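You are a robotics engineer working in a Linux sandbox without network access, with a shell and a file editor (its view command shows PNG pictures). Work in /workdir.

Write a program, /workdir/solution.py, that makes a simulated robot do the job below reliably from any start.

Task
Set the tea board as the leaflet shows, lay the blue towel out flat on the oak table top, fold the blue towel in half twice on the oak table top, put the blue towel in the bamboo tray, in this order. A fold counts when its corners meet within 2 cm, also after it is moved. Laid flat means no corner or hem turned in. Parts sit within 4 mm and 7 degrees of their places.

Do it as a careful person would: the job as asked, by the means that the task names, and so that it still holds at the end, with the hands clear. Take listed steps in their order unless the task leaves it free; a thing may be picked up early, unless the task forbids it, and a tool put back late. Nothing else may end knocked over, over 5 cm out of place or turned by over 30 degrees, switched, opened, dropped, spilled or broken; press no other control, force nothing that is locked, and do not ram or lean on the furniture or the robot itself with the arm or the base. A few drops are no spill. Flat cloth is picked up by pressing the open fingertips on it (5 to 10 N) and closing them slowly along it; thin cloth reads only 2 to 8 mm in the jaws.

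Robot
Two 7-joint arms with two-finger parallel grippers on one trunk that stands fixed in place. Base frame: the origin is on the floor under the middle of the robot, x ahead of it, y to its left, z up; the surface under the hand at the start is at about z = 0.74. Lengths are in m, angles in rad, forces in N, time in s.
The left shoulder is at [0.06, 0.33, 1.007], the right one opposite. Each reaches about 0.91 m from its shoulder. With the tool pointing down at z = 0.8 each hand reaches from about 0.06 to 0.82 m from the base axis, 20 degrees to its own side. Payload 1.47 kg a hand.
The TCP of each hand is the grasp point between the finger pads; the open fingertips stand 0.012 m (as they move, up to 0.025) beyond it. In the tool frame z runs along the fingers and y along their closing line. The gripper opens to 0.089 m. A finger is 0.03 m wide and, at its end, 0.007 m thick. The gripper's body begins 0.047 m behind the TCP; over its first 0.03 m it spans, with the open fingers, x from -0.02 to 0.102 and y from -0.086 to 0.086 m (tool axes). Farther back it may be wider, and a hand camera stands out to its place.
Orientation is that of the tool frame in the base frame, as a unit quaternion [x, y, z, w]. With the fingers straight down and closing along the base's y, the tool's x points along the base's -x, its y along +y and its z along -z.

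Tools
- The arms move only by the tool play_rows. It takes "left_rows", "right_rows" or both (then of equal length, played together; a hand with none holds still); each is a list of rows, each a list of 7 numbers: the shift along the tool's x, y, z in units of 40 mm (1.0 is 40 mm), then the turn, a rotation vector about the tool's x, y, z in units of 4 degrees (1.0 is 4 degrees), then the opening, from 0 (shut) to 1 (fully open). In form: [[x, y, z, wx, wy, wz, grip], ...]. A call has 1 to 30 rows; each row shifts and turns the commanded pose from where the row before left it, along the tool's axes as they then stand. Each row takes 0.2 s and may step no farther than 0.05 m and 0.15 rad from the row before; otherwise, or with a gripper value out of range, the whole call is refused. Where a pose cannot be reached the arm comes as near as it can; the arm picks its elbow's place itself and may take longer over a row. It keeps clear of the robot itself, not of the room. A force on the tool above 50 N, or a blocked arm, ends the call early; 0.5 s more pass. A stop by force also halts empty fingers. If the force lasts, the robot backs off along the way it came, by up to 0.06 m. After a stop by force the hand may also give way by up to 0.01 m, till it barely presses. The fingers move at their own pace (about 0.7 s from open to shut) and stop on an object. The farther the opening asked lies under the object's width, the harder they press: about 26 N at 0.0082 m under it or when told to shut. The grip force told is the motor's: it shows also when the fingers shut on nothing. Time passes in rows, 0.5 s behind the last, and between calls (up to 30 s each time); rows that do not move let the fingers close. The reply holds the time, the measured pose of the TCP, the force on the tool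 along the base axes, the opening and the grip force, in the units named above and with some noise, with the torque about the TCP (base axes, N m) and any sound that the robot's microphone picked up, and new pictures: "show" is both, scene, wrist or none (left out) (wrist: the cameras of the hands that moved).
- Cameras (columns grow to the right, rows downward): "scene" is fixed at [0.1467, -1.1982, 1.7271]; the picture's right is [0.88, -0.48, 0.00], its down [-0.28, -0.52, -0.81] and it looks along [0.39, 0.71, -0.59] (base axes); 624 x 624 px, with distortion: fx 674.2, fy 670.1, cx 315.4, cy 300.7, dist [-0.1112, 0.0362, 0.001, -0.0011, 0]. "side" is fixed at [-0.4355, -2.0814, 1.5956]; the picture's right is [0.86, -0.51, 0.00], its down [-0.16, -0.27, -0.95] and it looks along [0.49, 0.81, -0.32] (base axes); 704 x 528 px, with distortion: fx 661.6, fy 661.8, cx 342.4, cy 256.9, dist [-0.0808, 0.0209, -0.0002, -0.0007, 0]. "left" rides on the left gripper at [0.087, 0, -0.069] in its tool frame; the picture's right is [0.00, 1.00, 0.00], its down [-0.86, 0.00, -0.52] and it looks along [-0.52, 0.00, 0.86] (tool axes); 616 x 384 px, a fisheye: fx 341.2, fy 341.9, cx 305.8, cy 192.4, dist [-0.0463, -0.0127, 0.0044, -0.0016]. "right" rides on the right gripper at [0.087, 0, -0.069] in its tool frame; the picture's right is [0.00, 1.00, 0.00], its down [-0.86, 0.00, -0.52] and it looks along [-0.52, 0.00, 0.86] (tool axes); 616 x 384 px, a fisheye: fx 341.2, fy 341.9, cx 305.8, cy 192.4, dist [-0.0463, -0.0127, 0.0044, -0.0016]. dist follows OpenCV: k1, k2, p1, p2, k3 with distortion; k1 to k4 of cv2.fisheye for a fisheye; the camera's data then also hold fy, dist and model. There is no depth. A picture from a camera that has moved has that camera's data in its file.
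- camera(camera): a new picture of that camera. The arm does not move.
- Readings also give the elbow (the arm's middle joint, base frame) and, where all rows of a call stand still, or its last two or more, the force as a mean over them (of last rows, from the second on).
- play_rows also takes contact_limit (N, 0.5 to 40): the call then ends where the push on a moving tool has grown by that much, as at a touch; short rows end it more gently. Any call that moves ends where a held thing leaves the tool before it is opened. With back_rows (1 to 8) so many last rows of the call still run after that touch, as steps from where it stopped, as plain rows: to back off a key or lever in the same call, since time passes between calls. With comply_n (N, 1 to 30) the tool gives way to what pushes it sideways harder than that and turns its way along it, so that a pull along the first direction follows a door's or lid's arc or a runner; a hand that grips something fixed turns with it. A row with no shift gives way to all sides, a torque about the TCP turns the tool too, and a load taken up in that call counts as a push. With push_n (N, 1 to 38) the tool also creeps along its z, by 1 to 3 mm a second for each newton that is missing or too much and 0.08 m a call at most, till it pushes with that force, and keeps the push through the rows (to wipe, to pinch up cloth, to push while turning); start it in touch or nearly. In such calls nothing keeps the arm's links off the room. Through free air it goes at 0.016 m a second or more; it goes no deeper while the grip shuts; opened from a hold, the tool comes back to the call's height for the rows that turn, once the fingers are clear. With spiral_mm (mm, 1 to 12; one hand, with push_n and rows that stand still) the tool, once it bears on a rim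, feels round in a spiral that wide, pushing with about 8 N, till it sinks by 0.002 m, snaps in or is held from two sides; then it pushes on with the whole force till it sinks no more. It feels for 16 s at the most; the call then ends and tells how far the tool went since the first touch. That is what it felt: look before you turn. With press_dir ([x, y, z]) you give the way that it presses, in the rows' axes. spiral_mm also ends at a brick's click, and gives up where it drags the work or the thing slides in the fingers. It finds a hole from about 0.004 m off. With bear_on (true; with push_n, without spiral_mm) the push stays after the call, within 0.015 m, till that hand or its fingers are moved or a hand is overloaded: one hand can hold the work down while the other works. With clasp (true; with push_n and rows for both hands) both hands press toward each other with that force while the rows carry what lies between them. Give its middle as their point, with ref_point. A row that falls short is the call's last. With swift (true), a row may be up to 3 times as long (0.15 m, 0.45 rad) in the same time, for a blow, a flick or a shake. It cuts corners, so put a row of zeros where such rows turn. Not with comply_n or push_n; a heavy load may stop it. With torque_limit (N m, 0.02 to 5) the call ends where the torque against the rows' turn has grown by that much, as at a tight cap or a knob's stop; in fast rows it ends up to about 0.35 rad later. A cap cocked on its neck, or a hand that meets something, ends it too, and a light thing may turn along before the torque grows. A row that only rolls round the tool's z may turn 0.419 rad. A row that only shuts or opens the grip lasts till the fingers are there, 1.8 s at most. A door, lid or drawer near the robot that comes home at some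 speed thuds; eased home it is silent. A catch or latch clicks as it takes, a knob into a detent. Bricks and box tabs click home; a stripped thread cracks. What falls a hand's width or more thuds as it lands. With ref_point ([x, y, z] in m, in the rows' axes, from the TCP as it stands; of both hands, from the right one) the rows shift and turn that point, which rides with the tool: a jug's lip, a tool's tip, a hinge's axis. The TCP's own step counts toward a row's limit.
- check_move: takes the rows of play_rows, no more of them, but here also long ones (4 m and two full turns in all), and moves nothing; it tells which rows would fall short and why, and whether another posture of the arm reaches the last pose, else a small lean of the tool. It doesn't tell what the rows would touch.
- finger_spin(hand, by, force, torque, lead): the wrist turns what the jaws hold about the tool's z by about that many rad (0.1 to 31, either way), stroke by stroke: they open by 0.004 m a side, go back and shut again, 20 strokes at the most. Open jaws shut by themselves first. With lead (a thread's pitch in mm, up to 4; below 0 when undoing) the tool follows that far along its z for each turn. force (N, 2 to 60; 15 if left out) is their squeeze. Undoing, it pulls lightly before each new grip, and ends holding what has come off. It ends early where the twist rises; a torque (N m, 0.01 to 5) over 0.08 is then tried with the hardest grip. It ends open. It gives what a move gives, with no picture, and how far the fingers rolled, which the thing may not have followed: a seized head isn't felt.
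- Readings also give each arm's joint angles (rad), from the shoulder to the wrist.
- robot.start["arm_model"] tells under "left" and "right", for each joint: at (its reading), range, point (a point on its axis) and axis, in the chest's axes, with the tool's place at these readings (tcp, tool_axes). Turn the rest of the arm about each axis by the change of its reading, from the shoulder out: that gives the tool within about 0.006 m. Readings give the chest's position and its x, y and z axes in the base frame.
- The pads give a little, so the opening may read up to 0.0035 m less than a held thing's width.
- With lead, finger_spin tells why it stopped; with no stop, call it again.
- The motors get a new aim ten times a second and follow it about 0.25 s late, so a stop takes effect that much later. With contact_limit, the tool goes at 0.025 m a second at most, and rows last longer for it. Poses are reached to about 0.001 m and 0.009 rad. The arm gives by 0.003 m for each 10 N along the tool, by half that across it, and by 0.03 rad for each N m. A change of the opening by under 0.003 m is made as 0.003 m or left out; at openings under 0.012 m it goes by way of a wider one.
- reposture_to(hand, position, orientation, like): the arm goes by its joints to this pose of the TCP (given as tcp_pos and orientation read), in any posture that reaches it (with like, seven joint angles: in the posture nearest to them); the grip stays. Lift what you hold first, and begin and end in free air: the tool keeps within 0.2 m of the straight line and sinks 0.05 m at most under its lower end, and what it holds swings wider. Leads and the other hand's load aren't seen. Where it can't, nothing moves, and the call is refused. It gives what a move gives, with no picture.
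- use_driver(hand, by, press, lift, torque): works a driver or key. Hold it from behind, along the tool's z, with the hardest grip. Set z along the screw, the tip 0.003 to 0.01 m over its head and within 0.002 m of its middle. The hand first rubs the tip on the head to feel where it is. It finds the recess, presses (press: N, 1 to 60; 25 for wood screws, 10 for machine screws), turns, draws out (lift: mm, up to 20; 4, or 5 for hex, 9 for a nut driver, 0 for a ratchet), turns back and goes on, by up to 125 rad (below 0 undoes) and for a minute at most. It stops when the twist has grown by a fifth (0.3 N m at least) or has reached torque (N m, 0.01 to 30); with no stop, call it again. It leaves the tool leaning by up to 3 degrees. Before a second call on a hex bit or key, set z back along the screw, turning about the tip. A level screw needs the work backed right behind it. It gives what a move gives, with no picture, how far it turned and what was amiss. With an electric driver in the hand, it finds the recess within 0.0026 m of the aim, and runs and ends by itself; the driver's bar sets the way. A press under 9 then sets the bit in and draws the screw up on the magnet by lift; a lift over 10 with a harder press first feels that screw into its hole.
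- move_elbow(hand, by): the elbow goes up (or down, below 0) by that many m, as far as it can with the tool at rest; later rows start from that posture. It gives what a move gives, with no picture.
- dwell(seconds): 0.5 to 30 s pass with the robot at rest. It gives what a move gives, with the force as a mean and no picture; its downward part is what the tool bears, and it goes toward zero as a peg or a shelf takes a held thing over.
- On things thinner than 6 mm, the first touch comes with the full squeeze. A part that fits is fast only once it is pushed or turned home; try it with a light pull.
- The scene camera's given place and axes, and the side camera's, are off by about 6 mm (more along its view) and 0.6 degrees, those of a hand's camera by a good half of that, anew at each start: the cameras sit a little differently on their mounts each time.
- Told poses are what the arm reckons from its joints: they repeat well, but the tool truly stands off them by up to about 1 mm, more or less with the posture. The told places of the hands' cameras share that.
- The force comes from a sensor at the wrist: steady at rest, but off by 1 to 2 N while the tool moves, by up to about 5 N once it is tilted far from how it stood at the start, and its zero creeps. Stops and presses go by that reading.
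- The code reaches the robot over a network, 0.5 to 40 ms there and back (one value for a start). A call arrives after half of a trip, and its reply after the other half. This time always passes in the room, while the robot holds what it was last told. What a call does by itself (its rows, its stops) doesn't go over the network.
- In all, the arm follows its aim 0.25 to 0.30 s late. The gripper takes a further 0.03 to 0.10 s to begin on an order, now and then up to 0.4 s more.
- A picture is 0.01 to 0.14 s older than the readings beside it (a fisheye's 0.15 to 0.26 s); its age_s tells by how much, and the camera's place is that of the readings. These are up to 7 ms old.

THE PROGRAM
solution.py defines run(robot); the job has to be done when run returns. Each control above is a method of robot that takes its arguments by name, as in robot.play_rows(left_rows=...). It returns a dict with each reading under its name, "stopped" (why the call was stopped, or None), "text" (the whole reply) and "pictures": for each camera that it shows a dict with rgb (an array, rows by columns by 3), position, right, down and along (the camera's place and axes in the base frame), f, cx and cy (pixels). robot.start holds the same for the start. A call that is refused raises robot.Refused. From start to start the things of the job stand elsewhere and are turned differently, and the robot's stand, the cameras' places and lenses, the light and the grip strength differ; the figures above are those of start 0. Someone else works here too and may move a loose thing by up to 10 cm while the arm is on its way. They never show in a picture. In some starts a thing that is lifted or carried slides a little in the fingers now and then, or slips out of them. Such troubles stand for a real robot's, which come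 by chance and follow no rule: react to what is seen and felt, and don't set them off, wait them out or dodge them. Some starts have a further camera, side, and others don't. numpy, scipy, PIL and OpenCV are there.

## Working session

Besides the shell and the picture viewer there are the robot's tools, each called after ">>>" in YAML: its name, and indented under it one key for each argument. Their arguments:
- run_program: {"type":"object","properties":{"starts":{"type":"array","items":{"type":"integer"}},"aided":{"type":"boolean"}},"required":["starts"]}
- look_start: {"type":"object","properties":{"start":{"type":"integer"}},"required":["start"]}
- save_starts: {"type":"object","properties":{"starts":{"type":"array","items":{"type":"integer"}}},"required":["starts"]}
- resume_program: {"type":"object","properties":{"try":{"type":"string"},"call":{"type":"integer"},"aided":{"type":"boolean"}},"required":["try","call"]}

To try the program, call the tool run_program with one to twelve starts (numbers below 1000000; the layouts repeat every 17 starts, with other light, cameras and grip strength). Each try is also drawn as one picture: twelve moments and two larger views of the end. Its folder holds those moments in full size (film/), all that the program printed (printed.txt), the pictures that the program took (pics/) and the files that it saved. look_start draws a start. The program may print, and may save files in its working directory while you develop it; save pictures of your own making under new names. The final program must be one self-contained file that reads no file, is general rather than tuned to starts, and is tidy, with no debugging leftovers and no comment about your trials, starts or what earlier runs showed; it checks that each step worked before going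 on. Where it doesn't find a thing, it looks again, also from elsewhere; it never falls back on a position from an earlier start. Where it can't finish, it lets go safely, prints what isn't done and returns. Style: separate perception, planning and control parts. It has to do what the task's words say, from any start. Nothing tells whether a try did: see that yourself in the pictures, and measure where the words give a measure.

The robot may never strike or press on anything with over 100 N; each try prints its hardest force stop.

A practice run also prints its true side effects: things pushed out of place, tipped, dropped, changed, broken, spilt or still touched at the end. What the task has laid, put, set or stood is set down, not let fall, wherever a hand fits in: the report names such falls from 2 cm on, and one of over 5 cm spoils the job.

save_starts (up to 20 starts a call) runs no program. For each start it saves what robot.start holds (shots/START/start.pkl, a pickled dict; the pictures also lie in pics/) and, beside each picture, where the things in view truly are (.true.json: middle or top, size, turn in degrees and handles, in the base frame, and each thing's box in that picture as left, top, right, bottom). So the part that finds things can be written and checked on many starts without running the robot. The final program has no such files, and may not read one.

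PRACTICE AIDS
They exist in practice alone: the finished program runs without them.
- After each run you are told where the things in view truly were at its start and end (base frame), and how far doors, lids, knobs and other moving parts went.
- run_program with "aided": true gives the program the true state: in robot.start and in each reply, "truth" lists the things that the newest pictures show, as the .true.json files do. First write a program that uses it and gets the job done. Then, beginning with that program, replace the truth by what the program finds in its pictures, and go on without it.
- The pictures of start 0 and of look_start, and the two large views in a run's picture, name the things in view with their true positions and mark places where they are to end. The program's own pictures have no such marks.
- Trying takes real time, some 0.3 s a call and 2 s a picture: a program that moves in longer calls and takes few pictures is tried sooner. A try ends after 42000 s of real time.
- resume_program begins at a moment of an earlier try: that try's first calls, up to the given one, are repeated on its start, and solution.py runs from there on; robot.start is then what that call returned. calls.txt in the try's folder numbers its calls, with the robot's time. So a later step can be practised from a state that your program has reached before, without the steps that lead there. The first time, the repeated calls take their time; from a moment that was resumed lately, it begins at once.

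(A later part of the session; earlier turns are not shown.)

```bash
cd /workdir; cat parts/75_cloth_hands.py parts/80_towel.py
```

```text
# ---------------------------------------------------------------- control: hands on the towel

class ClothHands:
    """Pinches the towel with one hand or two, moves it by the fingertips and lets go of it."""

    EMPTY = 0.0007          # jaws that close to less than this hold nothing
    FIRM = 0.0013           # and to less than this, too little
    ASIDE = 0.22            # how far outward a hand waits that has nothing to do

    def __init__(self, station):
        self.station, self.arms, self.z = station, station.arms, station.z
        self.hands = []

    def tips(self, hand):
        pose = self.arms.pose(hand)
        return pose.p + TIP * pose.axes[:, 2]

    def middle(self):
        return np.mean([self.tips(hand) for hand in self.hands], axis=0)

    def yaws(self):
        return {hand: self.arms.pose(hand).yaw for hand in SHOULDER}

    def holding(self):
        return [hand for hand in self.hands if self.arms.opening(hand) > self.EMPTY]

    def approach(self, grasp, shut=False):
        """Brings the hands over their holds; a hand that has none gets out of the way."""
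        poses = {hand: hold.pose(grasp.yaws[hand], self.z).shifted(0.07 * UP) for hand, hold in grasp.holds.items()}
        openings = {hand: 0.0 if shut else hold.opening for hand, hold in grasp.holds.items()}
        if len(poses) == 1:
            other = OTHER[next(iter(poses))]
            return self.station.travel({**poses, other: self.station.home(other, self.ASIDE)}, openings, rest=1, ceiling=0.15)
        across = poses["left"].p - poses["right"].p
        more = unit(across) * max(0.0, 0.26 - norm(across)) / 2 + 0.055 * UP
        wide = {"left": poses["left"].shifted(more), "right": poses["right"].shifted(more * [-1, -1, 1])}
        return self.station.travel(wide, openings, ceiling=0.15) and \
            self.arms.move({hand: [pose] for hand, pose in poses.items()}, speed=0.15, rest=1)

    def touch_down(self, poses):
        """Lowers the hands to poses in which the fingertips would be on the table; False if something is in the way."""
        self.hands = list(poses)
        if not self.arms.move({hand: [pose.shifted(0.028 * UP)] for hand, pose in poses.items()}, speed=0.12):
            return False
        self.arms.move({hand: [pose.shifted(0.004 * UP)] for hand, pose in poses.items()}, speed=0.025, contact_limit=8)
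        return all(self.arms.pose(hand).p[2] < pose.p[2] + 0.018 for hand, pose in poses.items())

    def pinch(self, grasp, pinned=False):
        """Presses the open fingertips down and shuts them slowly; True if every hand has cloth.
        If pinned, the inner fingertip keeps its place and the outer one pushes all layers up to it."""
        if not self.touch_down({hand: hold.pose(grasp.yaws[hand], self.z) for hand, hold in grasp.holds.items()}):
            return False
        hold = max(grasp.holds.values(), key=lambda hold: hold.opening)
        self.arms.move({hand: [self.arms.pose(hand)] for hand in self.hands}, rest=3, push_n=7)
        self.arms.jaws(dict.fromkeys(self.hands, 0.0), rows=round(hold.opening / 0.0068), before=2, after=1, push_n=7,
                       shift=at(heading(hold.inward) * pinned * (hold.opening / 2 - 0.004), 0.0))
        return all(self.FIRM < self.arms.opening(hand) and self.tips(hand)[2] < self.z + 0.018 for hand in self.hands)

    def smooth(self, grasp):
        """Presses the shut fingertips on the cloth and opens them, which draws out a crease."""
        (hand, hold), = grasp.holds.items()
        if self.touch_down({hand: middle_hold(hold.point, hold.inward, 0.0).pose(grasp.yaws[hand], self.z)}):
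            self.arms.jaws({hand: hold.opening}, rows=round(hold.opening / 0.008), before=3, after=1, push_n=5)
        self.arms.go(hand, self.arms.pose(hand).shifted(0.06 * UP), speed=0.1)
        self.hands = []

    def carry(self, way, turns=None, leans=None, slack=0.0, speed=0.2, **options):
        """Takes the point between the fingertips along a way; turns and leans, if given, are the
        hands' at each stop. True if it got there with the cloth in all hands."""
        paths = {}
        for hand in self.hands:
            offset, yaw = (self.tips(hand) - self.middle())[:2], self.arms.pose(hand).yaw
            paths[hand] = [fingertips_at(hand, place + at(turned(offset - slack / 2 * unit(offset), turn), 0.0), yaw + turn, lean)
                           for place, turn, lean in zip(way, turns or [0.0] * len(way), leans or [(0, 0)] * len(way))]
        return self.arms.move(paths, speed=speed, **options) and self.holding() == self.hands

    def stretch(self, most):
        """Draws the hands apart until the cloth is taut."""
        apart = norm(self.tips("left") - self.tips("right"))
        if apart < most - 0.004:
            self.carry([self.middle()], slack=apart - most, speed=0.014, contact_limit=2.5)

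    def hang(self, lay, turn, speed):
        """Lifts the cloth and turns it on the way to the start of the lay."""
        start, first = self.middle(), lay.track()[0] + self.z * UP
        high = at(lay.middle if lay.length > 0.75 * SIDE else start, first[2])
        rise = [start + 0.04 * UP, at((2 * start + high) / 3, self.z + 0.62 * (high[2] - self.z)), high]
        shares = (0.25, 0.5, 0.75, 1.0)
        return self.carry(rise + [high + share * (first - high) for share in shares],
                          [0, 0, 0] + [share * turn for share in shares], slack=0.003, speed=speed, rest=2)

    def lay_down(self, lay, speed):
        return self.carry(lay.track() + self.z * UP, leans=lay.leans(), slack=0.004, speed=speed, rest=1)

    def set_down(self, place):
        """Brings held cloth down on the table as it comes, as near to a place as the arms allow."""
        for share in (1.0, 0.5, 0.0):
            here = self.middle()
            over = here + share * (at(place, min(here[2], self.z + 0.22)) - here)
            if here[2] > self.z + 0.035 and self.holding():
                self.hands = self.holding()
                self.carry([over, at(over, self.z + 0.025)], speed=0.12)

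    def let_go(self, way=None):
        """Opens the jaws and lifts them, drawing them off the cloth along a way."""
        away = np.zeros(2) if way is None else heading(way)
        self.arms.jaws(dict.fromkeys(self.hands, 0.05 if way is None else 0.03), rows=2)
        poses = {hand: self.arms.pose(hand) for hand in self.hands}
        self.arms.move({hand: [fingertips_at(hand, self.tips(hand) + by, pose.yaw, pose.lean)
                               for by in (at(0.03 * away, 0.018), at(0.035 * away, 0.07))]
                        for hand, pose in poses.items()}, speed=0.1)
        self.hands = []

# ---------------------------------------------------------------- the job: the towel

class Towel:
    """Spreads the towel, folds it twice and lays it in the tray. The right hand does the looking."""

    LOOKOUTS = ((0.42, 0.16), (0.4, -0.2), (0.3, 0.2), (0.55, 0.1), (0.45, -0.45))
    SPREADS = 40

    def __init__(self, station, tea):
        self.station, self.arms, self.tea, self.z = station, station.arms, tea, station.z
        self.hands = ClothHands(station)
        self.tray = self.around = None
        self.place = tea.towel[:, :2].mean(0) if len(tea.towel) else np.array(self.LOOKOUTS[0])
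        self.creases, self.spines = [], []
        self.misses = 0

    # -- looking

    def view_of(self, place):
        """A picture from high over a place, with the left hand out of it."""
        bearing = angle_of(place - SHOULDER["right"][:2])
        reach = min(norm(place - SHOULDER["right"][:2]) - 0.07, 0.6)
        pose = looking_at(at(SHOULDER["right"][:2] + reach * heading(bearing), self.z), 0.45, bearing - math.pi, 0.6)
        aside = np.array([0.36, np.clip(place[1] + 0.36, 0.45, 0.65), self.z + 0.28])
        self.station.travel({"right": pose, "left": Pose(aside, allowed_yaw("left", aside, self.arms.pose("left").yaw))},
                            {"right": MAX_OPENING}, rest=2, ceiling=0.15)
        view = self.station.view("right")
        self.station.table.add(view, self.z)
        return view

    def find_tray(self):
        for place in ([] if self.tray is None else [self.tray.middle]) + [np.array(place) for place in self.LOOKOUTS]:
            found = find_tray(self.view_of(place), self.z)
            if found:
                self.tray = found
                return
        raise Unfinished("the tray was not found")

    def look(self):
        """The towel as it lies now; the tray and the free room are brought up to date as well."""
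        lookouts = iter(self.LOOKOUTS)
        for _ in range(len(self.LOOKOUTS) + 3):
            view = self.view_of(self.place)
            cloth = Cloth(view, self.z, self.place)
            moved, self.place = norm(cloth.middle - self.place), cloth.middle
            if cloth.whole or (cloth.found and moved < 0.02):
                break
            if not cloth.found:
                self.place = np.array(next(lookouts, self.LOOKOUTS[0]))
        if not cloth.found:
            raise Unfinished("the towel was not found")
        if self.tray is None or fit_tray(view, self.tray, self.z).quality < 0.6:
            self.tray = find_tray(view, self.z) or self.tray
        if self.tray is None:
            self.find_tray()
        self.station.table.add_under(cloth.grid[cloth.mask][::5])
        self.tea.towel = np.zeros((0, 3))
        self.around = Surroundings(self.station.table, self.tea.board, self.tray, self.tea.clutter(), self.z)
        return cloth

    # -- handling

    def wider(self):
        """A pinch that has missed is tried again with the jaws a little wider."""
        return 0.007 * (self.misses % 3)

    def still_there(self, grasp, cloth):
        """Whether the hands, over their holds, see the towel where it was."""
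        radius, leeway = (0.14 if cloth.frame else 0.045), (0.008 if cloth.is_open() else 0.018)
        return all(cloth.moved(self.station.view(hand), hold.point, radius, self.z) < leeway for hand, hold in grasp.holds.items())

    def take(self, grasp, cloth, pinned=False):
        if self.hands.approach(grasp) and self.still_there(grasp, cloth):
            if self.hands.pinch(grasp, pinned):
                self.misses = 0
                return True
            self.hands.let_go()
            self.creases += [(hold.point, hold.inward) for hold in grasp.holds.values()]
        self.misses += 1
        return False

    def hang_and_lay(self, grasp, lay, speed, taut=False):
        """Lays the held towel down. True if it went as planned; if not, it is still put on the table."""
        hands = self.hands
        done = hands.hang(lay, grasp.turn, speed)
        if done and taut:
            hands.stretch(SIDE - 0.02)
        done = done and hands.holding() == hands.hands and hands.lay_down(lay, speed)
        if len(hands.holding()) == 1 < len(hands.hands):
            hands.hands = hands.holding()
            empty = OTHER[hands.hands[0]]
            self.station.travel({empty: self.station.home(empty, hands.ASIDE)})
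            if hands.middle()[2] > self.z + 0.2:
                lay = plan_tip_lay(self.around, hands.hands[0]) or lay
                hands.lay_down(lay, speed)
        hands.set_down(lay.middle)
        self.creases = [(hands.tips(hand)[:2], lay.way + math.pi) for hand in hands.hands]
        self.place = lay.middle
        hands.let_go(lay.way)
        return done

    def smooth(self, cloth):
        """Makes one stroke, as that may shift the towel; False if there is none to make."""
        for stroke, crease in plan_strokes(cloth.frame, self.creases):
            self.creases = [other for other in self.creases if other is not crease]
            grasp = plan_stroke(stroke, self.around, self.hands.yaws())
            if grasp and self.hands.approach(grasp, shut=True):
                self.hands.smooth(grasp)
                return True
        return False

    # -- the steps

    def spread(self, cloth, folded):
        """Hangs the towel from what can be taken of it and lays it down again until it lies open,
        then smooths it."""
        best, stalled, strokes, leeway = 0.0, 0, 0, 0.0075
        others = itertools.cycle((plan_one_hand_spread, plan_unfold))
        for _ in range(self.SPREADS):
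            if cloth.is_flat(leeway) and not self.creases:
                return cloth
            if cloth.is_open() and strokes < 5 and self.smooth(cloth):
                strokes += 1
            else:
                if not self.misses:
                    stalled = 0 if cloth.area > best + 0.004 or cloth.area > 0.8 * SIDE ** 2 else stalled + 1
                    best = max(best, cloth.area)
                planners = [plan_two_hand_spread, plan_one_hand_spread, plan_unfold]
                if folded or stalled >= 2 or self.misses >= 3:
                    planners, best, stalled = [plan_unfold if folded else next(others)] + planners, 0.0, 0
                plans = (planner(cloth, self.around, self.hands.yaws(), self.DEPTH + self.wider()) for planner in planners)
                plan = next(filter(None, plans), None)
                if plan is None:
                    raise Unfinished("the towel lies where it cannot be taken")
                if self.take(plan[0], cloth):
                    self.hang_and_lay(*plan, speed=0.2, taut=len(plan[0].holds) == 2)
                    strokes, folded, leeway = 0, False, min(0.0105, leeway + 0.001 * cloth.is_open())
            cloth = self.look()
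        raise Unfinished("the towel did not come flat")

    DEPTH = 0.036
    OPENINGS = [0.06, 0.07, 0.045]
    INSET = 0.045
    EDGES = staticmethod(lambda spines: [spines[-1] + math.pi])
    TILT = 0.09

    def first_fold(self, cloth):
        return plan_first_fold(cloth, self.around, self.hands.yaws(), self.OPENINGS[0] + self.wider())

    def second_fold(self, cloth):
        return plan_second_fold(cloth, self.spines[0], self.around, self.hands.yaws(), self.OPENINGS[1] + self.wider(), self.tray, self.INSET)

    def stow(self, cloth):
        return plan_stow(cloth, self.EDGES(self.spines), self.around, self.hands.yaws(), self.OPENINGS[2] + self.wider(), self.tray, self.TILT)

    def advance(self, cloth, planner, pinned=False):
        """Takes the towel as planned and lays it down. Returns whether it did, and the towel as it lies then."""
        for _ in range(3):
            plan = cloth.frame and planner(cloth)
            if not plan:
                break
            if self.take(plan[0], cloth, pinned):
                self.spines = [spine + plan[0].turn for spine in self.spines] + [plan[1].way]
                return self.hang_and_lay(*plan, speed=0.11), self.look()
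            cloth = self.look()
        return False, cloth
```

```bash
cd /workdir; cat parts/50_control.py parts/60_station.py parts/26_cloth_sight.py parts/25_tray_sight.py
```

```text
# ---------------------------------------------------------------- control

class Arms:
    """Turns poses into rows, and keeps the newest readings."""

    ROW_TIME = 0.2
    ROW_TURN = 0.145

    def __init__(self, robot):
        self.robot = robot
        self.reading = robot.start
        self.yaw = {"left": 0.0, "right": 0.0}
        self.grip = {hand: min(1.0, self.opening(hand) / MAX_OPENING) for hand in self.yaw}

    def pose(self, hand):
        axes = Rotation.from_quat(self.reading[hand + "_orientation"]).as_matrix()
        return Pose.from_axes(self.reading[hand + "_tcp_pos"], axes, self.yaw[hand])

    def opening(self, hand):
        return self.reading[hand + "_opening"]

    def force(self, hand):
        return np.array(self.reading[hand + "_force"])

    def move(self, paths, speed=0.22, openings=None, rest=0, **options):
        """Takes the hands through their waypoints together; True if nothing stopped them."""
        tracks = {hand: [self.pose(hand)] for hand in paths}
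        for goals in zip(*paths.values()):
            legs = [(tracks[hand][-1], goal) for hand, goal in zip(paths, goals)]
            count = max(self._rows_needed(a, b, speed) for a, b in legs)
            for hand, (a, b) in zip(paths, legs):
                tracks[hand] += [a.toward(b, (i + 1) / count) for i in range(count)]
        for hand, width in (openings or {}).items():
            self.grip[hand] = float(np.clip(width / MAX_OPENING, 0, 1))
        tracks = {hand: track + track[-1:] * rest for hand, track in tracks.items()}
        grips = {hand: [self.grip[hand]] * (len(track) - 1) for hand, track in tracks.items()}
        return self.play(tracks, grips, **options)

    def go(self, hand, *waypoints, opening=None, **options):
        openings = None if opening is None else {hand: opening}
        return self.move({hand: waypoints}, openings=openings, **options)

    def jaws(self, openings, rows=1, before=0, after=0, shift=np.zeros(3), **options):
        """Changes the openings evenly over some rows, while the hands rest or move by shift."""
        tracks, grips = {}, {}
        for hand, width in openings.items():
            first, last = self.grip[hand], float(np.clip(width / MAX_OPENING, 0, 1))
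            shares = np.clip(np.arange(-before, rows + after + 1) / rows, 0, 1)
            grips[hand] = [float(np.clip(first + share * (last - first), 0, 1)) for share in shares[1:]]
            tracks[hand] = [self.pose(hand).shifted(share * shift) for share in shares]
            self.grip[hand] = last
        return self.play(tracks, grips, **options)

    def play(self, tracks, grips, **options):
        """Plays tracks of poses. Where an arm falls short, it tries again with its elbow raised."""
        done, total, setbacks = 0, len(next(iter(grips.values()))), 0
        while done < total:
            end = min(done + 30, total)
            rows = {hand + "_rows": [self._row(a, b, grip) for a, b, grip in
                                     zip(track[done:end], track[done + 1:], grips[hand][done:])]
                    for hand, track in tracks.items()}
            self.reading = self.robot.play_rows(**rows, **options)
            reached = {hand: self._follow(hand, track, done, end) for hand, track in tracks.items()}
            if self.reading["stopped"]:
                return False
            short = [hand for hand in tracks if hand + " hand out of reach" in self.reading["text"]]
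            if short:
                setbacks += 1
                if setbacks > 2:
                    return False
                for hand in short:
                    self.raise_elbow(hand, 0.0)
                end = min(min(reached.values()), total - 1)
                if not self._rejoin({hand: track[end] for hand, track in tracks.items()}):
                    return False
            done = end
        return True

    def raise_elbow(self, hand, leeway=0.13):
        """Turning the hand makes the elbow drift sideways and down; this brings it back."""
        pose = self.pose(hand)
        wrist = pose.p - 0.247 * pose.axes[:, 2] - SHOULDER[hand]
        elbow = np.array(self.reading[hand + "_elbow"]) - SHOULDER[hand]
        if abs(elbow[:2] @ left_of(unit(wrist[:2]))) > leeway:
            self.reading = self.robot.move_elbow(hand=hand, by=0.25)

    def wound_up(self, hand):
        return max(abs(angle) for angle in self.reading[hand + "_joint angles"][0:5:2]) > 2.2

    def reposture(self, hand, pose):
        """Goes to a pose in free air by the joints, into an easy posture."""
        try:
            self.reading = self.robot.reposture_to(
                hand=hand, position=pose.p.tolist(), orientation=Rotation.from_matrix(pose.axes).as_quat().tolist(),
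                like=easy_posture(hand, pose))
        except self.robot.Refused:
            return False
        self.yaw[hand] = pose.yaw
        return True

    def _follow(self, hand, track, first, last):
        """The index of the pose that the hand has come to; it also tells the yaw's whole turns."""
        here = self.pose(hand)
        index = min(range(last, first - 1, -1),
                    key=lambda i: norm(track[i].p - here.p) + 0.1 * abs(wrap(track[i].yaw - here.yaw)))
        self.yaw[hand] = track[index].yaw
        return index

    def _rejoin(self, poses):
        rows = {}
        for hand, goal in poses.items():
            steps = [self.pose(hand).toward(goal, t) for t in np.linspace(0, 1, 5)]
            rows[hand + "_rows"] = [self._row(a, b, self.grip[hand]) for a, b in zip(steps, steps[1:])]
        self.reading = self.robot.play_rows(**rows)
        return not self.reading["stopped"] and "out of reach" not in self.reading["text"]

    def _rows_needed(self, a, b, speed):
        turn = abs(b.yaw - a.yaw) + norm(b.lean - a.lean)
        return max(1, math.ceil(norm(b.p - a.p) / (speed * self.ROW_TIME) - 0.02), math.ceil(turn / self.ROW_TURN))

    @staticmethod
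    def _row(a, b, grip):
        shift = a.axes.T @ (b.p - a.p) / 0.04
        turn = Rotation.from_matrix(a.axes.T @ b.axes).as_rotvec() / math.radians(4)
        return [float(v) for v in (*shift, *turn, grip)]


# ---------------------------------------------------------------- the robot at its table

class Unfinished(Exception):
    """A step that could not be done."""


class Station:
    """The arms, their cameras and what is known of the table."""

    TRAVEL = 0.2            # height over the table at which an empty hand is above everything

    def __init__(self, robot):
        self.robot = robot
        self.arms = Arms(robot)
        self.mounts = {"left": np.zeros(6), "right": np.zeros(6)}
        self.z = 0.74
        self.table = TableMap()

    def view(self, hand):
        picture = self.robot.camera(camera=hand)["pictures"][hand]
        return View(picture, self.arms.pose(hand), self.arms.opening(hand), self.mounts[hand])

    def travel(self, poses, openings=None, rest=0, ceiling=None):
        """Moves empty hands to poses, by way of a height that clears the things on the table."""
        level = self.z + (ceiling or self.TRAVEL)
        for _ in range(2):
            starts = {hand: self.arms.pose(hand) for hand in poses}
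            far = any(norm((pose.p - starts[hand].p)[:2]) > 0.02 or abs(pose.yaw - starts[hand].yaw) > 0.2
                      for hand, pose in poses.items())
            stops = [stop for stop in (starts, poses) if far and min(pose.p[2] for pose in stop.values()) < level - 0.005]
            ways = {hand: [stop[hand].at_height(max(level, stop[hand].p[2])) for stop in stops] + [pose]
                    for hand, pose in poses.items()}
            if self.arms.move(ways, speed=0.24, openings=openings, rest=rest):
                for hand in poses:
                    self.arms.raise_elbow(hand)
                return True
            for hand in poses:
                self.unwind(hand)
        return False

    def unwind(self, hand):
        """Draws an empty hand back into free air and gives its arm an easy posture there."""
        here, home = self.arms.pose(hand), self.home(hand)
        self.arms.go(hand, here.at_height(max(here.p[2], home.p[2])))
        self.arms.go(hand, replace(self.arms.pose(hand), p=(here.p + home.p) / 2).at_height(home.p[2]))
        self.arms.reposture(hand, home)

    def home(self, hand, aside=0.0):
        place = np.array([0.36, SHOULDER[hand][1] + math.copysign(aside, SHOULDER[hand][1]), self.z + 0.3])
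        return Pose(place, allowed_yaw(hand, place, self.arms.pose(hand).yaw))

    def look_from(self, hand, pose, opening=None, ceiling=None):
        self.travel({hand: pose}, None if opening is None else {hand: opening}, rest=2, ceiling=ceiling)
        return self.view(hand)


# ---------------------------------------------------------------- perception: the towel

SIDE = 0.295
CHECK = SIDE / 6            # from one stripe to the next


@dataclass
class Corner:
    """Where two straight stretches of the outline meet; sides are their ways from there."""
    index: int
    point: np.ndarray
    sides: np.ndarray
    missing: float          # how far the cloth stays short of the point
    chance: float           # that it is one of the towel's own four


@dataclass
class Frame:
    """The four straight edges of a spread or folded towel. Corners go counterclockwise; gaps tell
    how far the cloth stays short of each, and ragged how far the outline strays from the edges."""
    corners: np.ndarray
    gaps: np.ndarray
    ragged: float

    @property
    def sides(self):
        return np.linalg.norm(np.roll(self.corners, -1, 0) - self.corners, axis=1)

    def facing(self, way):
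        """The edge that faces a way best; an edge has the number of its first corner."""
        edges = np.roll(self.corners, -1, 0) - self.corners
        return int(np.argmax(edges @ left_of(heading(way)) / self.sides))

    def between(self, edge, share):
        """The ends of a line from an edge to the opposite one, at a share of that edge's length."""
        a, b, c, d = np.roll(self.corners, -edge, 0)
        return a + share * (b - a), d + share * (c - d)


class Cloth:
    """The towel as one picture shows it, mapped onto the plane of the table."""

    STEP = 0.0015
    PACE = 0.002            # between the points of the outline

    def __init__(self, view, z, near):
        self.low = np.asarray(near[:2]) - 0.36
        self.grid = plane_grid(self.low, self.low + 0.72, self.STEP)
        self.tones, self.seen = view.sample(at(self.grid, z + 0.002))
        blue = ndimage.binary_opening(self.seen & (self.tones[..., 2] < -0.6), np.ones((2, 2)))
        pale = self.seen & (self.tones[..., 2] < -0.25) & (ndimage.distance_transform_edt(~blue) * self.STEP < 0.012)
        self.mask = ndimage.binary_fill_holes(biggest_patch(ndimage.binary_opening(pale, np.ones((3, 3)))))
        self.area = self.mask.sum() * self.STEP ** 2
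        self.found = self.area > 0.003
        self.whole = self.found and bool(self.seen[ndimage.binary_dilation(self.mask, np.ones((5, 5)))].all())
        self.middle = self.grid[self.mask].mean(0) if self.found else np.asarray(near[:2])
        if self.found:
            self.red = self.tones[..., 0] + self.tones[..., 1]
            inside = ndimage.distance_transform_edt(self.mask) * self.STEP > 0.0095
            self.slopes = [ndimage.gaussian_filter(self.red, 1.0, order=order) * inside for order in ((1, 0), (0, 1))]
            self.outline = self._outline()
            self.along = self._chords(-7, 7)
            self.inward = turned(self.along, math.pi / 2)
            self.hem, self.level = self._look_inward()
            self.corners = self._corners()
            self.frame = self._frame()

    def at(self, image, points):
        cells = (np.asarray(points) - self.low) / self.STEP
        return ndimage.map_coordinates(image, np.moveaxis(cells, -1, 0), order=1, mode="nearest")

    def stretch(self, first, last):
        """The indices of the outline from first to last, counterclockwise."""
        return np.arange(first, first + (last - first) % len(self.outline) + 1) % len(self.outline)

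    def bends(self, reach):
        """How far the outline turns to the left at each point, judged over reach points to either side."""
        before, after = self._chords(-reach, 0), self._chords(0, reach)
        return wrap(np.arctan2(after[:, 1], after[:, 0]) - np.arctan2(before[:, 1], before[:, 0]))

    def _chords(self, first, last):
        chords = np.roll(self.outline, -last, 0) - np.roll(self.outline, -first, 0)
        return chords / np.maximum(np.linalg.norm(chords, axis=1, keepdims=True), 1e-9)

    def _outline(self):
        """Evenly spaced points round the cloth, counterclockwise."""
        line = max(cv2.findContours(self.mask.astype(np.uint8), cv2.RETR_EXTERNAL, cv2.CHAIN_APPROX_NONE)[0], key=len)
        line = ndimage.gaussian_filter1d(self.low + line[:, 0, ::-1] * self.STEP, 1.0, axis=0, mode="wrap")
        line = np.vstack([line, line[:1]])
        run = np.append(0, np.cumsum(np.linalg.norm(np.diff(line, axis=0), axis=1)))
        marks = np.arange(0, run[-1], self.PACE)
        return np.stack([np.interp(marks, run, line[:, k]) for k in (0, 1)], -1)

    def _look_inward(self):
        """How much each point of the outline looks like a hem, and how level the cloth lies there.

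        The stripes meet a hem squarely and keep a check's width from it; at a fold they don't.
        Level cloth is of a deeper blue than sloping cloth.
        """
        points = self.outline[:, None] + np.linspace(0.011, 0.034, 9)[:, None] * self.inward[:, None]
        across = sum(self.at(slope, points) * self.inward[:, k:k + 1] for k, slope in enumerate(self.slopes))
        crossings = ndimage.uniform_filter1d((across ** 2).mean(1), 21, mode="wrap")
        depth = ndimage.minimum_filter(ndimage.uniform_filter(self.tones[..., 1] + self.tones[..., 2], 3), 5)
        deepest = np.percentile(depth[self.mask], 10)
        level = np.clip(1 - (self.at(depth, points) - deepest) / 0.35, 0, 1).mean(1)
        return 1 / (1 + (crossings / 0.002) ** 2), ndimage.uniform_filter1d(level, 15, mode="wrap")

    def _corners(self):
        bends, count, corners = self.bends(16), len(self.outline), []
        for i in np.flatnonzero((bends == ndimage.maximum_filter1d(bends, 25, mode="wrap")) & (bends > 0.95)):
            arms = [self.outline[(i + sign * np.arange(6, 23)) % count] for sign in (1, -1)]
            sides = np.array([unit(arm[-5:].mean(0) - arm[:5].mean(0)) for arm in arms])
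            angle = math.atan2(sides[1] @ left_of(sides[0]), sides[0] @ sides[1])
            if 0.4 < angle < 2.2:
                first, second = arms[0].mean(0), arms[1].mean(0)
                point = first + sides[0] * np.linalg.solve(sides.T, second - first)[0]
                missing = np.linalg.norm(self.outline - point, axis=1).min()
                corners.append(Corner(int(i), point, sides, missing, self._chance(point, sides, angle, missing)))
        return corners

    def _chance(self, point, sides, angle, missing):
        """The towel's own corners are square and sharp, stick far out, and are plain blue up to
        the first stripe."""
        patch = point + plane_grid((0, 0), (0.057, 0.057), 0.002) @ sides
        red = self.at(self.red, patch)
        stripe = max(line[21:28].max() - line[6:17].max() for line in (red[:, 5:17].mean(1), red[5:17].mean(0)))
        pattern = np.hypot(*(self.at(slope, patch[5:16, 5:16]) for slope in self.slopes)).mean()
        out = norm(point - self.middle) / np.linalg.norm(self.outline - self.middle, axis=1).max()
        odds = (2.3 * stripe - 1.3 * math.log(pattern + 0.005) - 190 * missing - 2.1 * abs(angle - math.pi / 2)
                + 3.9 * out - 6.8)
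        return 1 / (1 + math.exp(-odds))

    def _frame(self):
        """None, unless the cloth is roughly a rectangle."""
        box = cv2.boxPoints(cv2.minAreaRect((self.outline * 1000).astype(np.float32))).astype(float) / 1000
        box = box if (box[2] - box[1]) @ left_of(box[1] - box[0]) > 0 else box[::-1]
        if self.area < 0.8 * norm(box[1] - box[0]) * norm(box[2] - box[1]):
            return None
        normals, offsets = [], []
        for a, b in zip(box, np.roll(box, -1, 0)):
            inward = left_of(unit(b - a))
            on_edge = (abs((self.outline - (a + b) / 2) @ unit(b - a)) < 0.38 * norm(b - a)) & (self.inward @ inward > 0.6)
            if on_edge.sum() < 10:
                return None
            line = cv2.fitLine(self.outline[on_edge].astype(np.float32), cv2.DIST_L1, 0, 1e-4, 1e-3).ravel().astype(float)
            normals.append(left_of(line[:2]) * np.sign(left_of(line[:2]) @ inward))
            offsets.append(normals[-1] @ line[2:])
        corners = np.array([np.linalg.solve([normals[i - 1], normals[i]], [offsets[i - 1], offsets[i]]) for i in range(4)])
        gaps = np.linalg.norm(self.outline[:, None] - corners, axis=-1).min(0)
        return Frame(corners, gaps, float(abs((self.outline @ np.transpose(normals) - offsets).min(1)).max()))

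    def halfway(self, first, last):
        """The middle of the cloth itself between points on opposite hems. It lies at the edge
        of the middle stripe, on the side of the hem that has a stripe of its own."""
        way, middle = unit(last - first), (first + last) / 2
        band = np.linspace(-0.018, 0.018, 19)[:, None] * left_of(way)
        shifts = np.arange(-0.02, 0.0201, 0.0005)
        teeth = shifts[:, None] + CHECK * np.arange(-1, 2)
        stripes = np.median(self.at(self.red, middle + teeth[..., None, None] * way + band), -1).sum(1)
        stripe = shifts[np.argmax(ndimage.gaussian_filter1d(stripes, 5.0, mode="nearest"))]
        blueness = self.tones[..., 0] - self.tones[..., 2]
        rim = np.arange(0.0, 0.0101, 0.001)[:, None, None] * way
        pale = [np.median(self.at(blueness, end + inward * rim + band), -1).max() for end, inward in ((first, 1), (last, -1))]
        return middle + (stripe + 0.003 * np.sign(pale[1] - pale[0])) * way

    def is_open(self):
        """Whether it lies in one layer, but for creases and curled corners."""
        return bool(self.whole and self.frame and self.area > 0.925 * SIDE ** 2 and self.frame.sides.min() > SIDE - 0.026
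                    and self.frame.ragged < 0.017)

    def is_flat(self, leeway=0.0075):
        return (self.is_open() and self.area > 0.97 * SIDE ** 2 and self.frame.sides.min() > SIDE - 1.5 * leeway
                and max(self.frame.ragged, self.frame.gaps.max()) < leeway)

    def misfit(self, length, width):
        """How far it is from a rectangle of that size. A layer that is out of line adds to the size."""
        if not (self.whole and self.frame):
            return math.inf
        sides = self.frame.sides
        return max(self.frame.ragged / 2, min(abs(sides - np.roll([length, width] * 2, shift)).max() for shift in (0, 1)))

    def moved(self, view, place, radius, z):
        """How far the outline round a place lies from where a closer view shows it."""
        near = np.linalg.norm(self.outline - place, axis=1) < radius
        offsets = np.arange(-0.02, 0.0201, 0.001)
        tones, seen = view.sample(at(self.outline[near, None] + offsets[:, None] * self.inward[near, None], z + 0.002))
        wrong = np.sum(((tones[..., 2] < -0.25) != (offsets > 0)) & seen, 1)[seen.mean(1) > 0.7] * 0.001
        return float(np.percentile(wrong, 65)) if len(wrong) else 0.0

# ---------------------------------------------------------------- perception: the tray

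TRAY_HALF, TRAY_RIM, TRAY_FLOOR = 0.1, 0.022, 0.005


@dataclass
class Tray:
    middle: np.ndarray
    yaw: float
    quality: float = 0.0

    def rim(self, count=30):
        """Points along the middle of the rim, and the ways out from them."""
        outs = np.repeat(turned(spokes(4), self.yaw), count, axis=0)
        along = np.tile(np.linspace(-1, 1, count), 4)[:, None] * turned(outs, math.pi / 2)
        return self.middle + TRAY_HALF * (outs + along), outs

    def beyond(self, points):
        """How far points lie outside the rim; negative inside."""
        return np.max(abs(turned(np.asarray(points)[..., :2] - self.middle, -self.yaw)), -1) - TRAY_HALF


def rim_contrast(view, points, outs, z):
    """How much lighter wood is at points than beside them, where a wall would face the camera."""
    toward = np.sign(np.sum((view.place[:2] - points) * outs, -1, keepdims=True))
    (top, seen), (wall, seen_too) = (view.sample(at(points + toward * outs * by, z + TRAY_RIM)) for by in (0.0, 0.0055))
    wooden = (np.minimum(top[..., 2], wall[..., 2]) > -0.14) & (np.maximum(top[..., 1], wall[..., 1]) < 0.11)
    usable = seen & seen_too & (np.minimum(top[..., 2], wall[..., 2]) > -0.3)
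    return np.tanh((top[..., 0] - wall[..., 0]) / 0.15) * (wooden & usable), usable


def fit_tray(view, tray, z, least=30):
    """Measures a tray near where it was; its quality is the share of the rim in view that fits."""
    def contrast(values):
        return rim_contrast(view, *Tray(values[:2], values[2]).rim(), z)

    guess = np.array([*tray.middle, tray.yaw])
    values = optimize.minimize(lambda v: 50 * norm((v - guess) * [1, 1, 0.1]) - contrast(v)[0].sum(), guess, method="Nelder-Mead",
                               options={"initial_simplex": guess + np.vstack([np.zeros(3), np.diag([0.003, 0.003, 0.02])]),
                                        "xatol": 2e-4, "fatol": 0.05}).x
    found, usable = contrast(values)
    return Tray(values[:2], values[2], float(np.sum(found > 0.25) / max(usable.sum(), least)))


def find_tray(view, z):
    """The tray, if most of it is in the picture."""
    step = 0.003
    grid = plane_grid(view.place[:2] - 0.55, view.place[:2] + 0.55, step)
    patch = plane_grid((-0.141, -0.141), (0.142, 0.142), step)
    candidates = []
    for yaw in np.radians(np.arange(-45, 45, 3.75)):
        score = 0.0
        for out in turned(np.eye(2), yaw):
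            lines = (abs(abs(patch @ out) - TRAY_HALF) < 0.6 * step) & (abs(patch @ left_of(out)) < TRAY_HALF)
            contrast = rim_contrast(view, grid, out, z)[0].astype(np.float32)
            score = score + cv2.filter2D(contrast, -1, (lines / lines.sum()).astype(np.float32), borderType=cv2.BORDER_CONSTANT)
        i, j = np.unravel_index(np.argmax(score), score.shape)
        candidates.append(Tray(grid[i, j], yaw, score[i, j] / 2))
    best = fit_tray(view, max(candidates, key=lambda tray: tray.quality), z, 85)
    return best if best.quality > 0.75 else None
```

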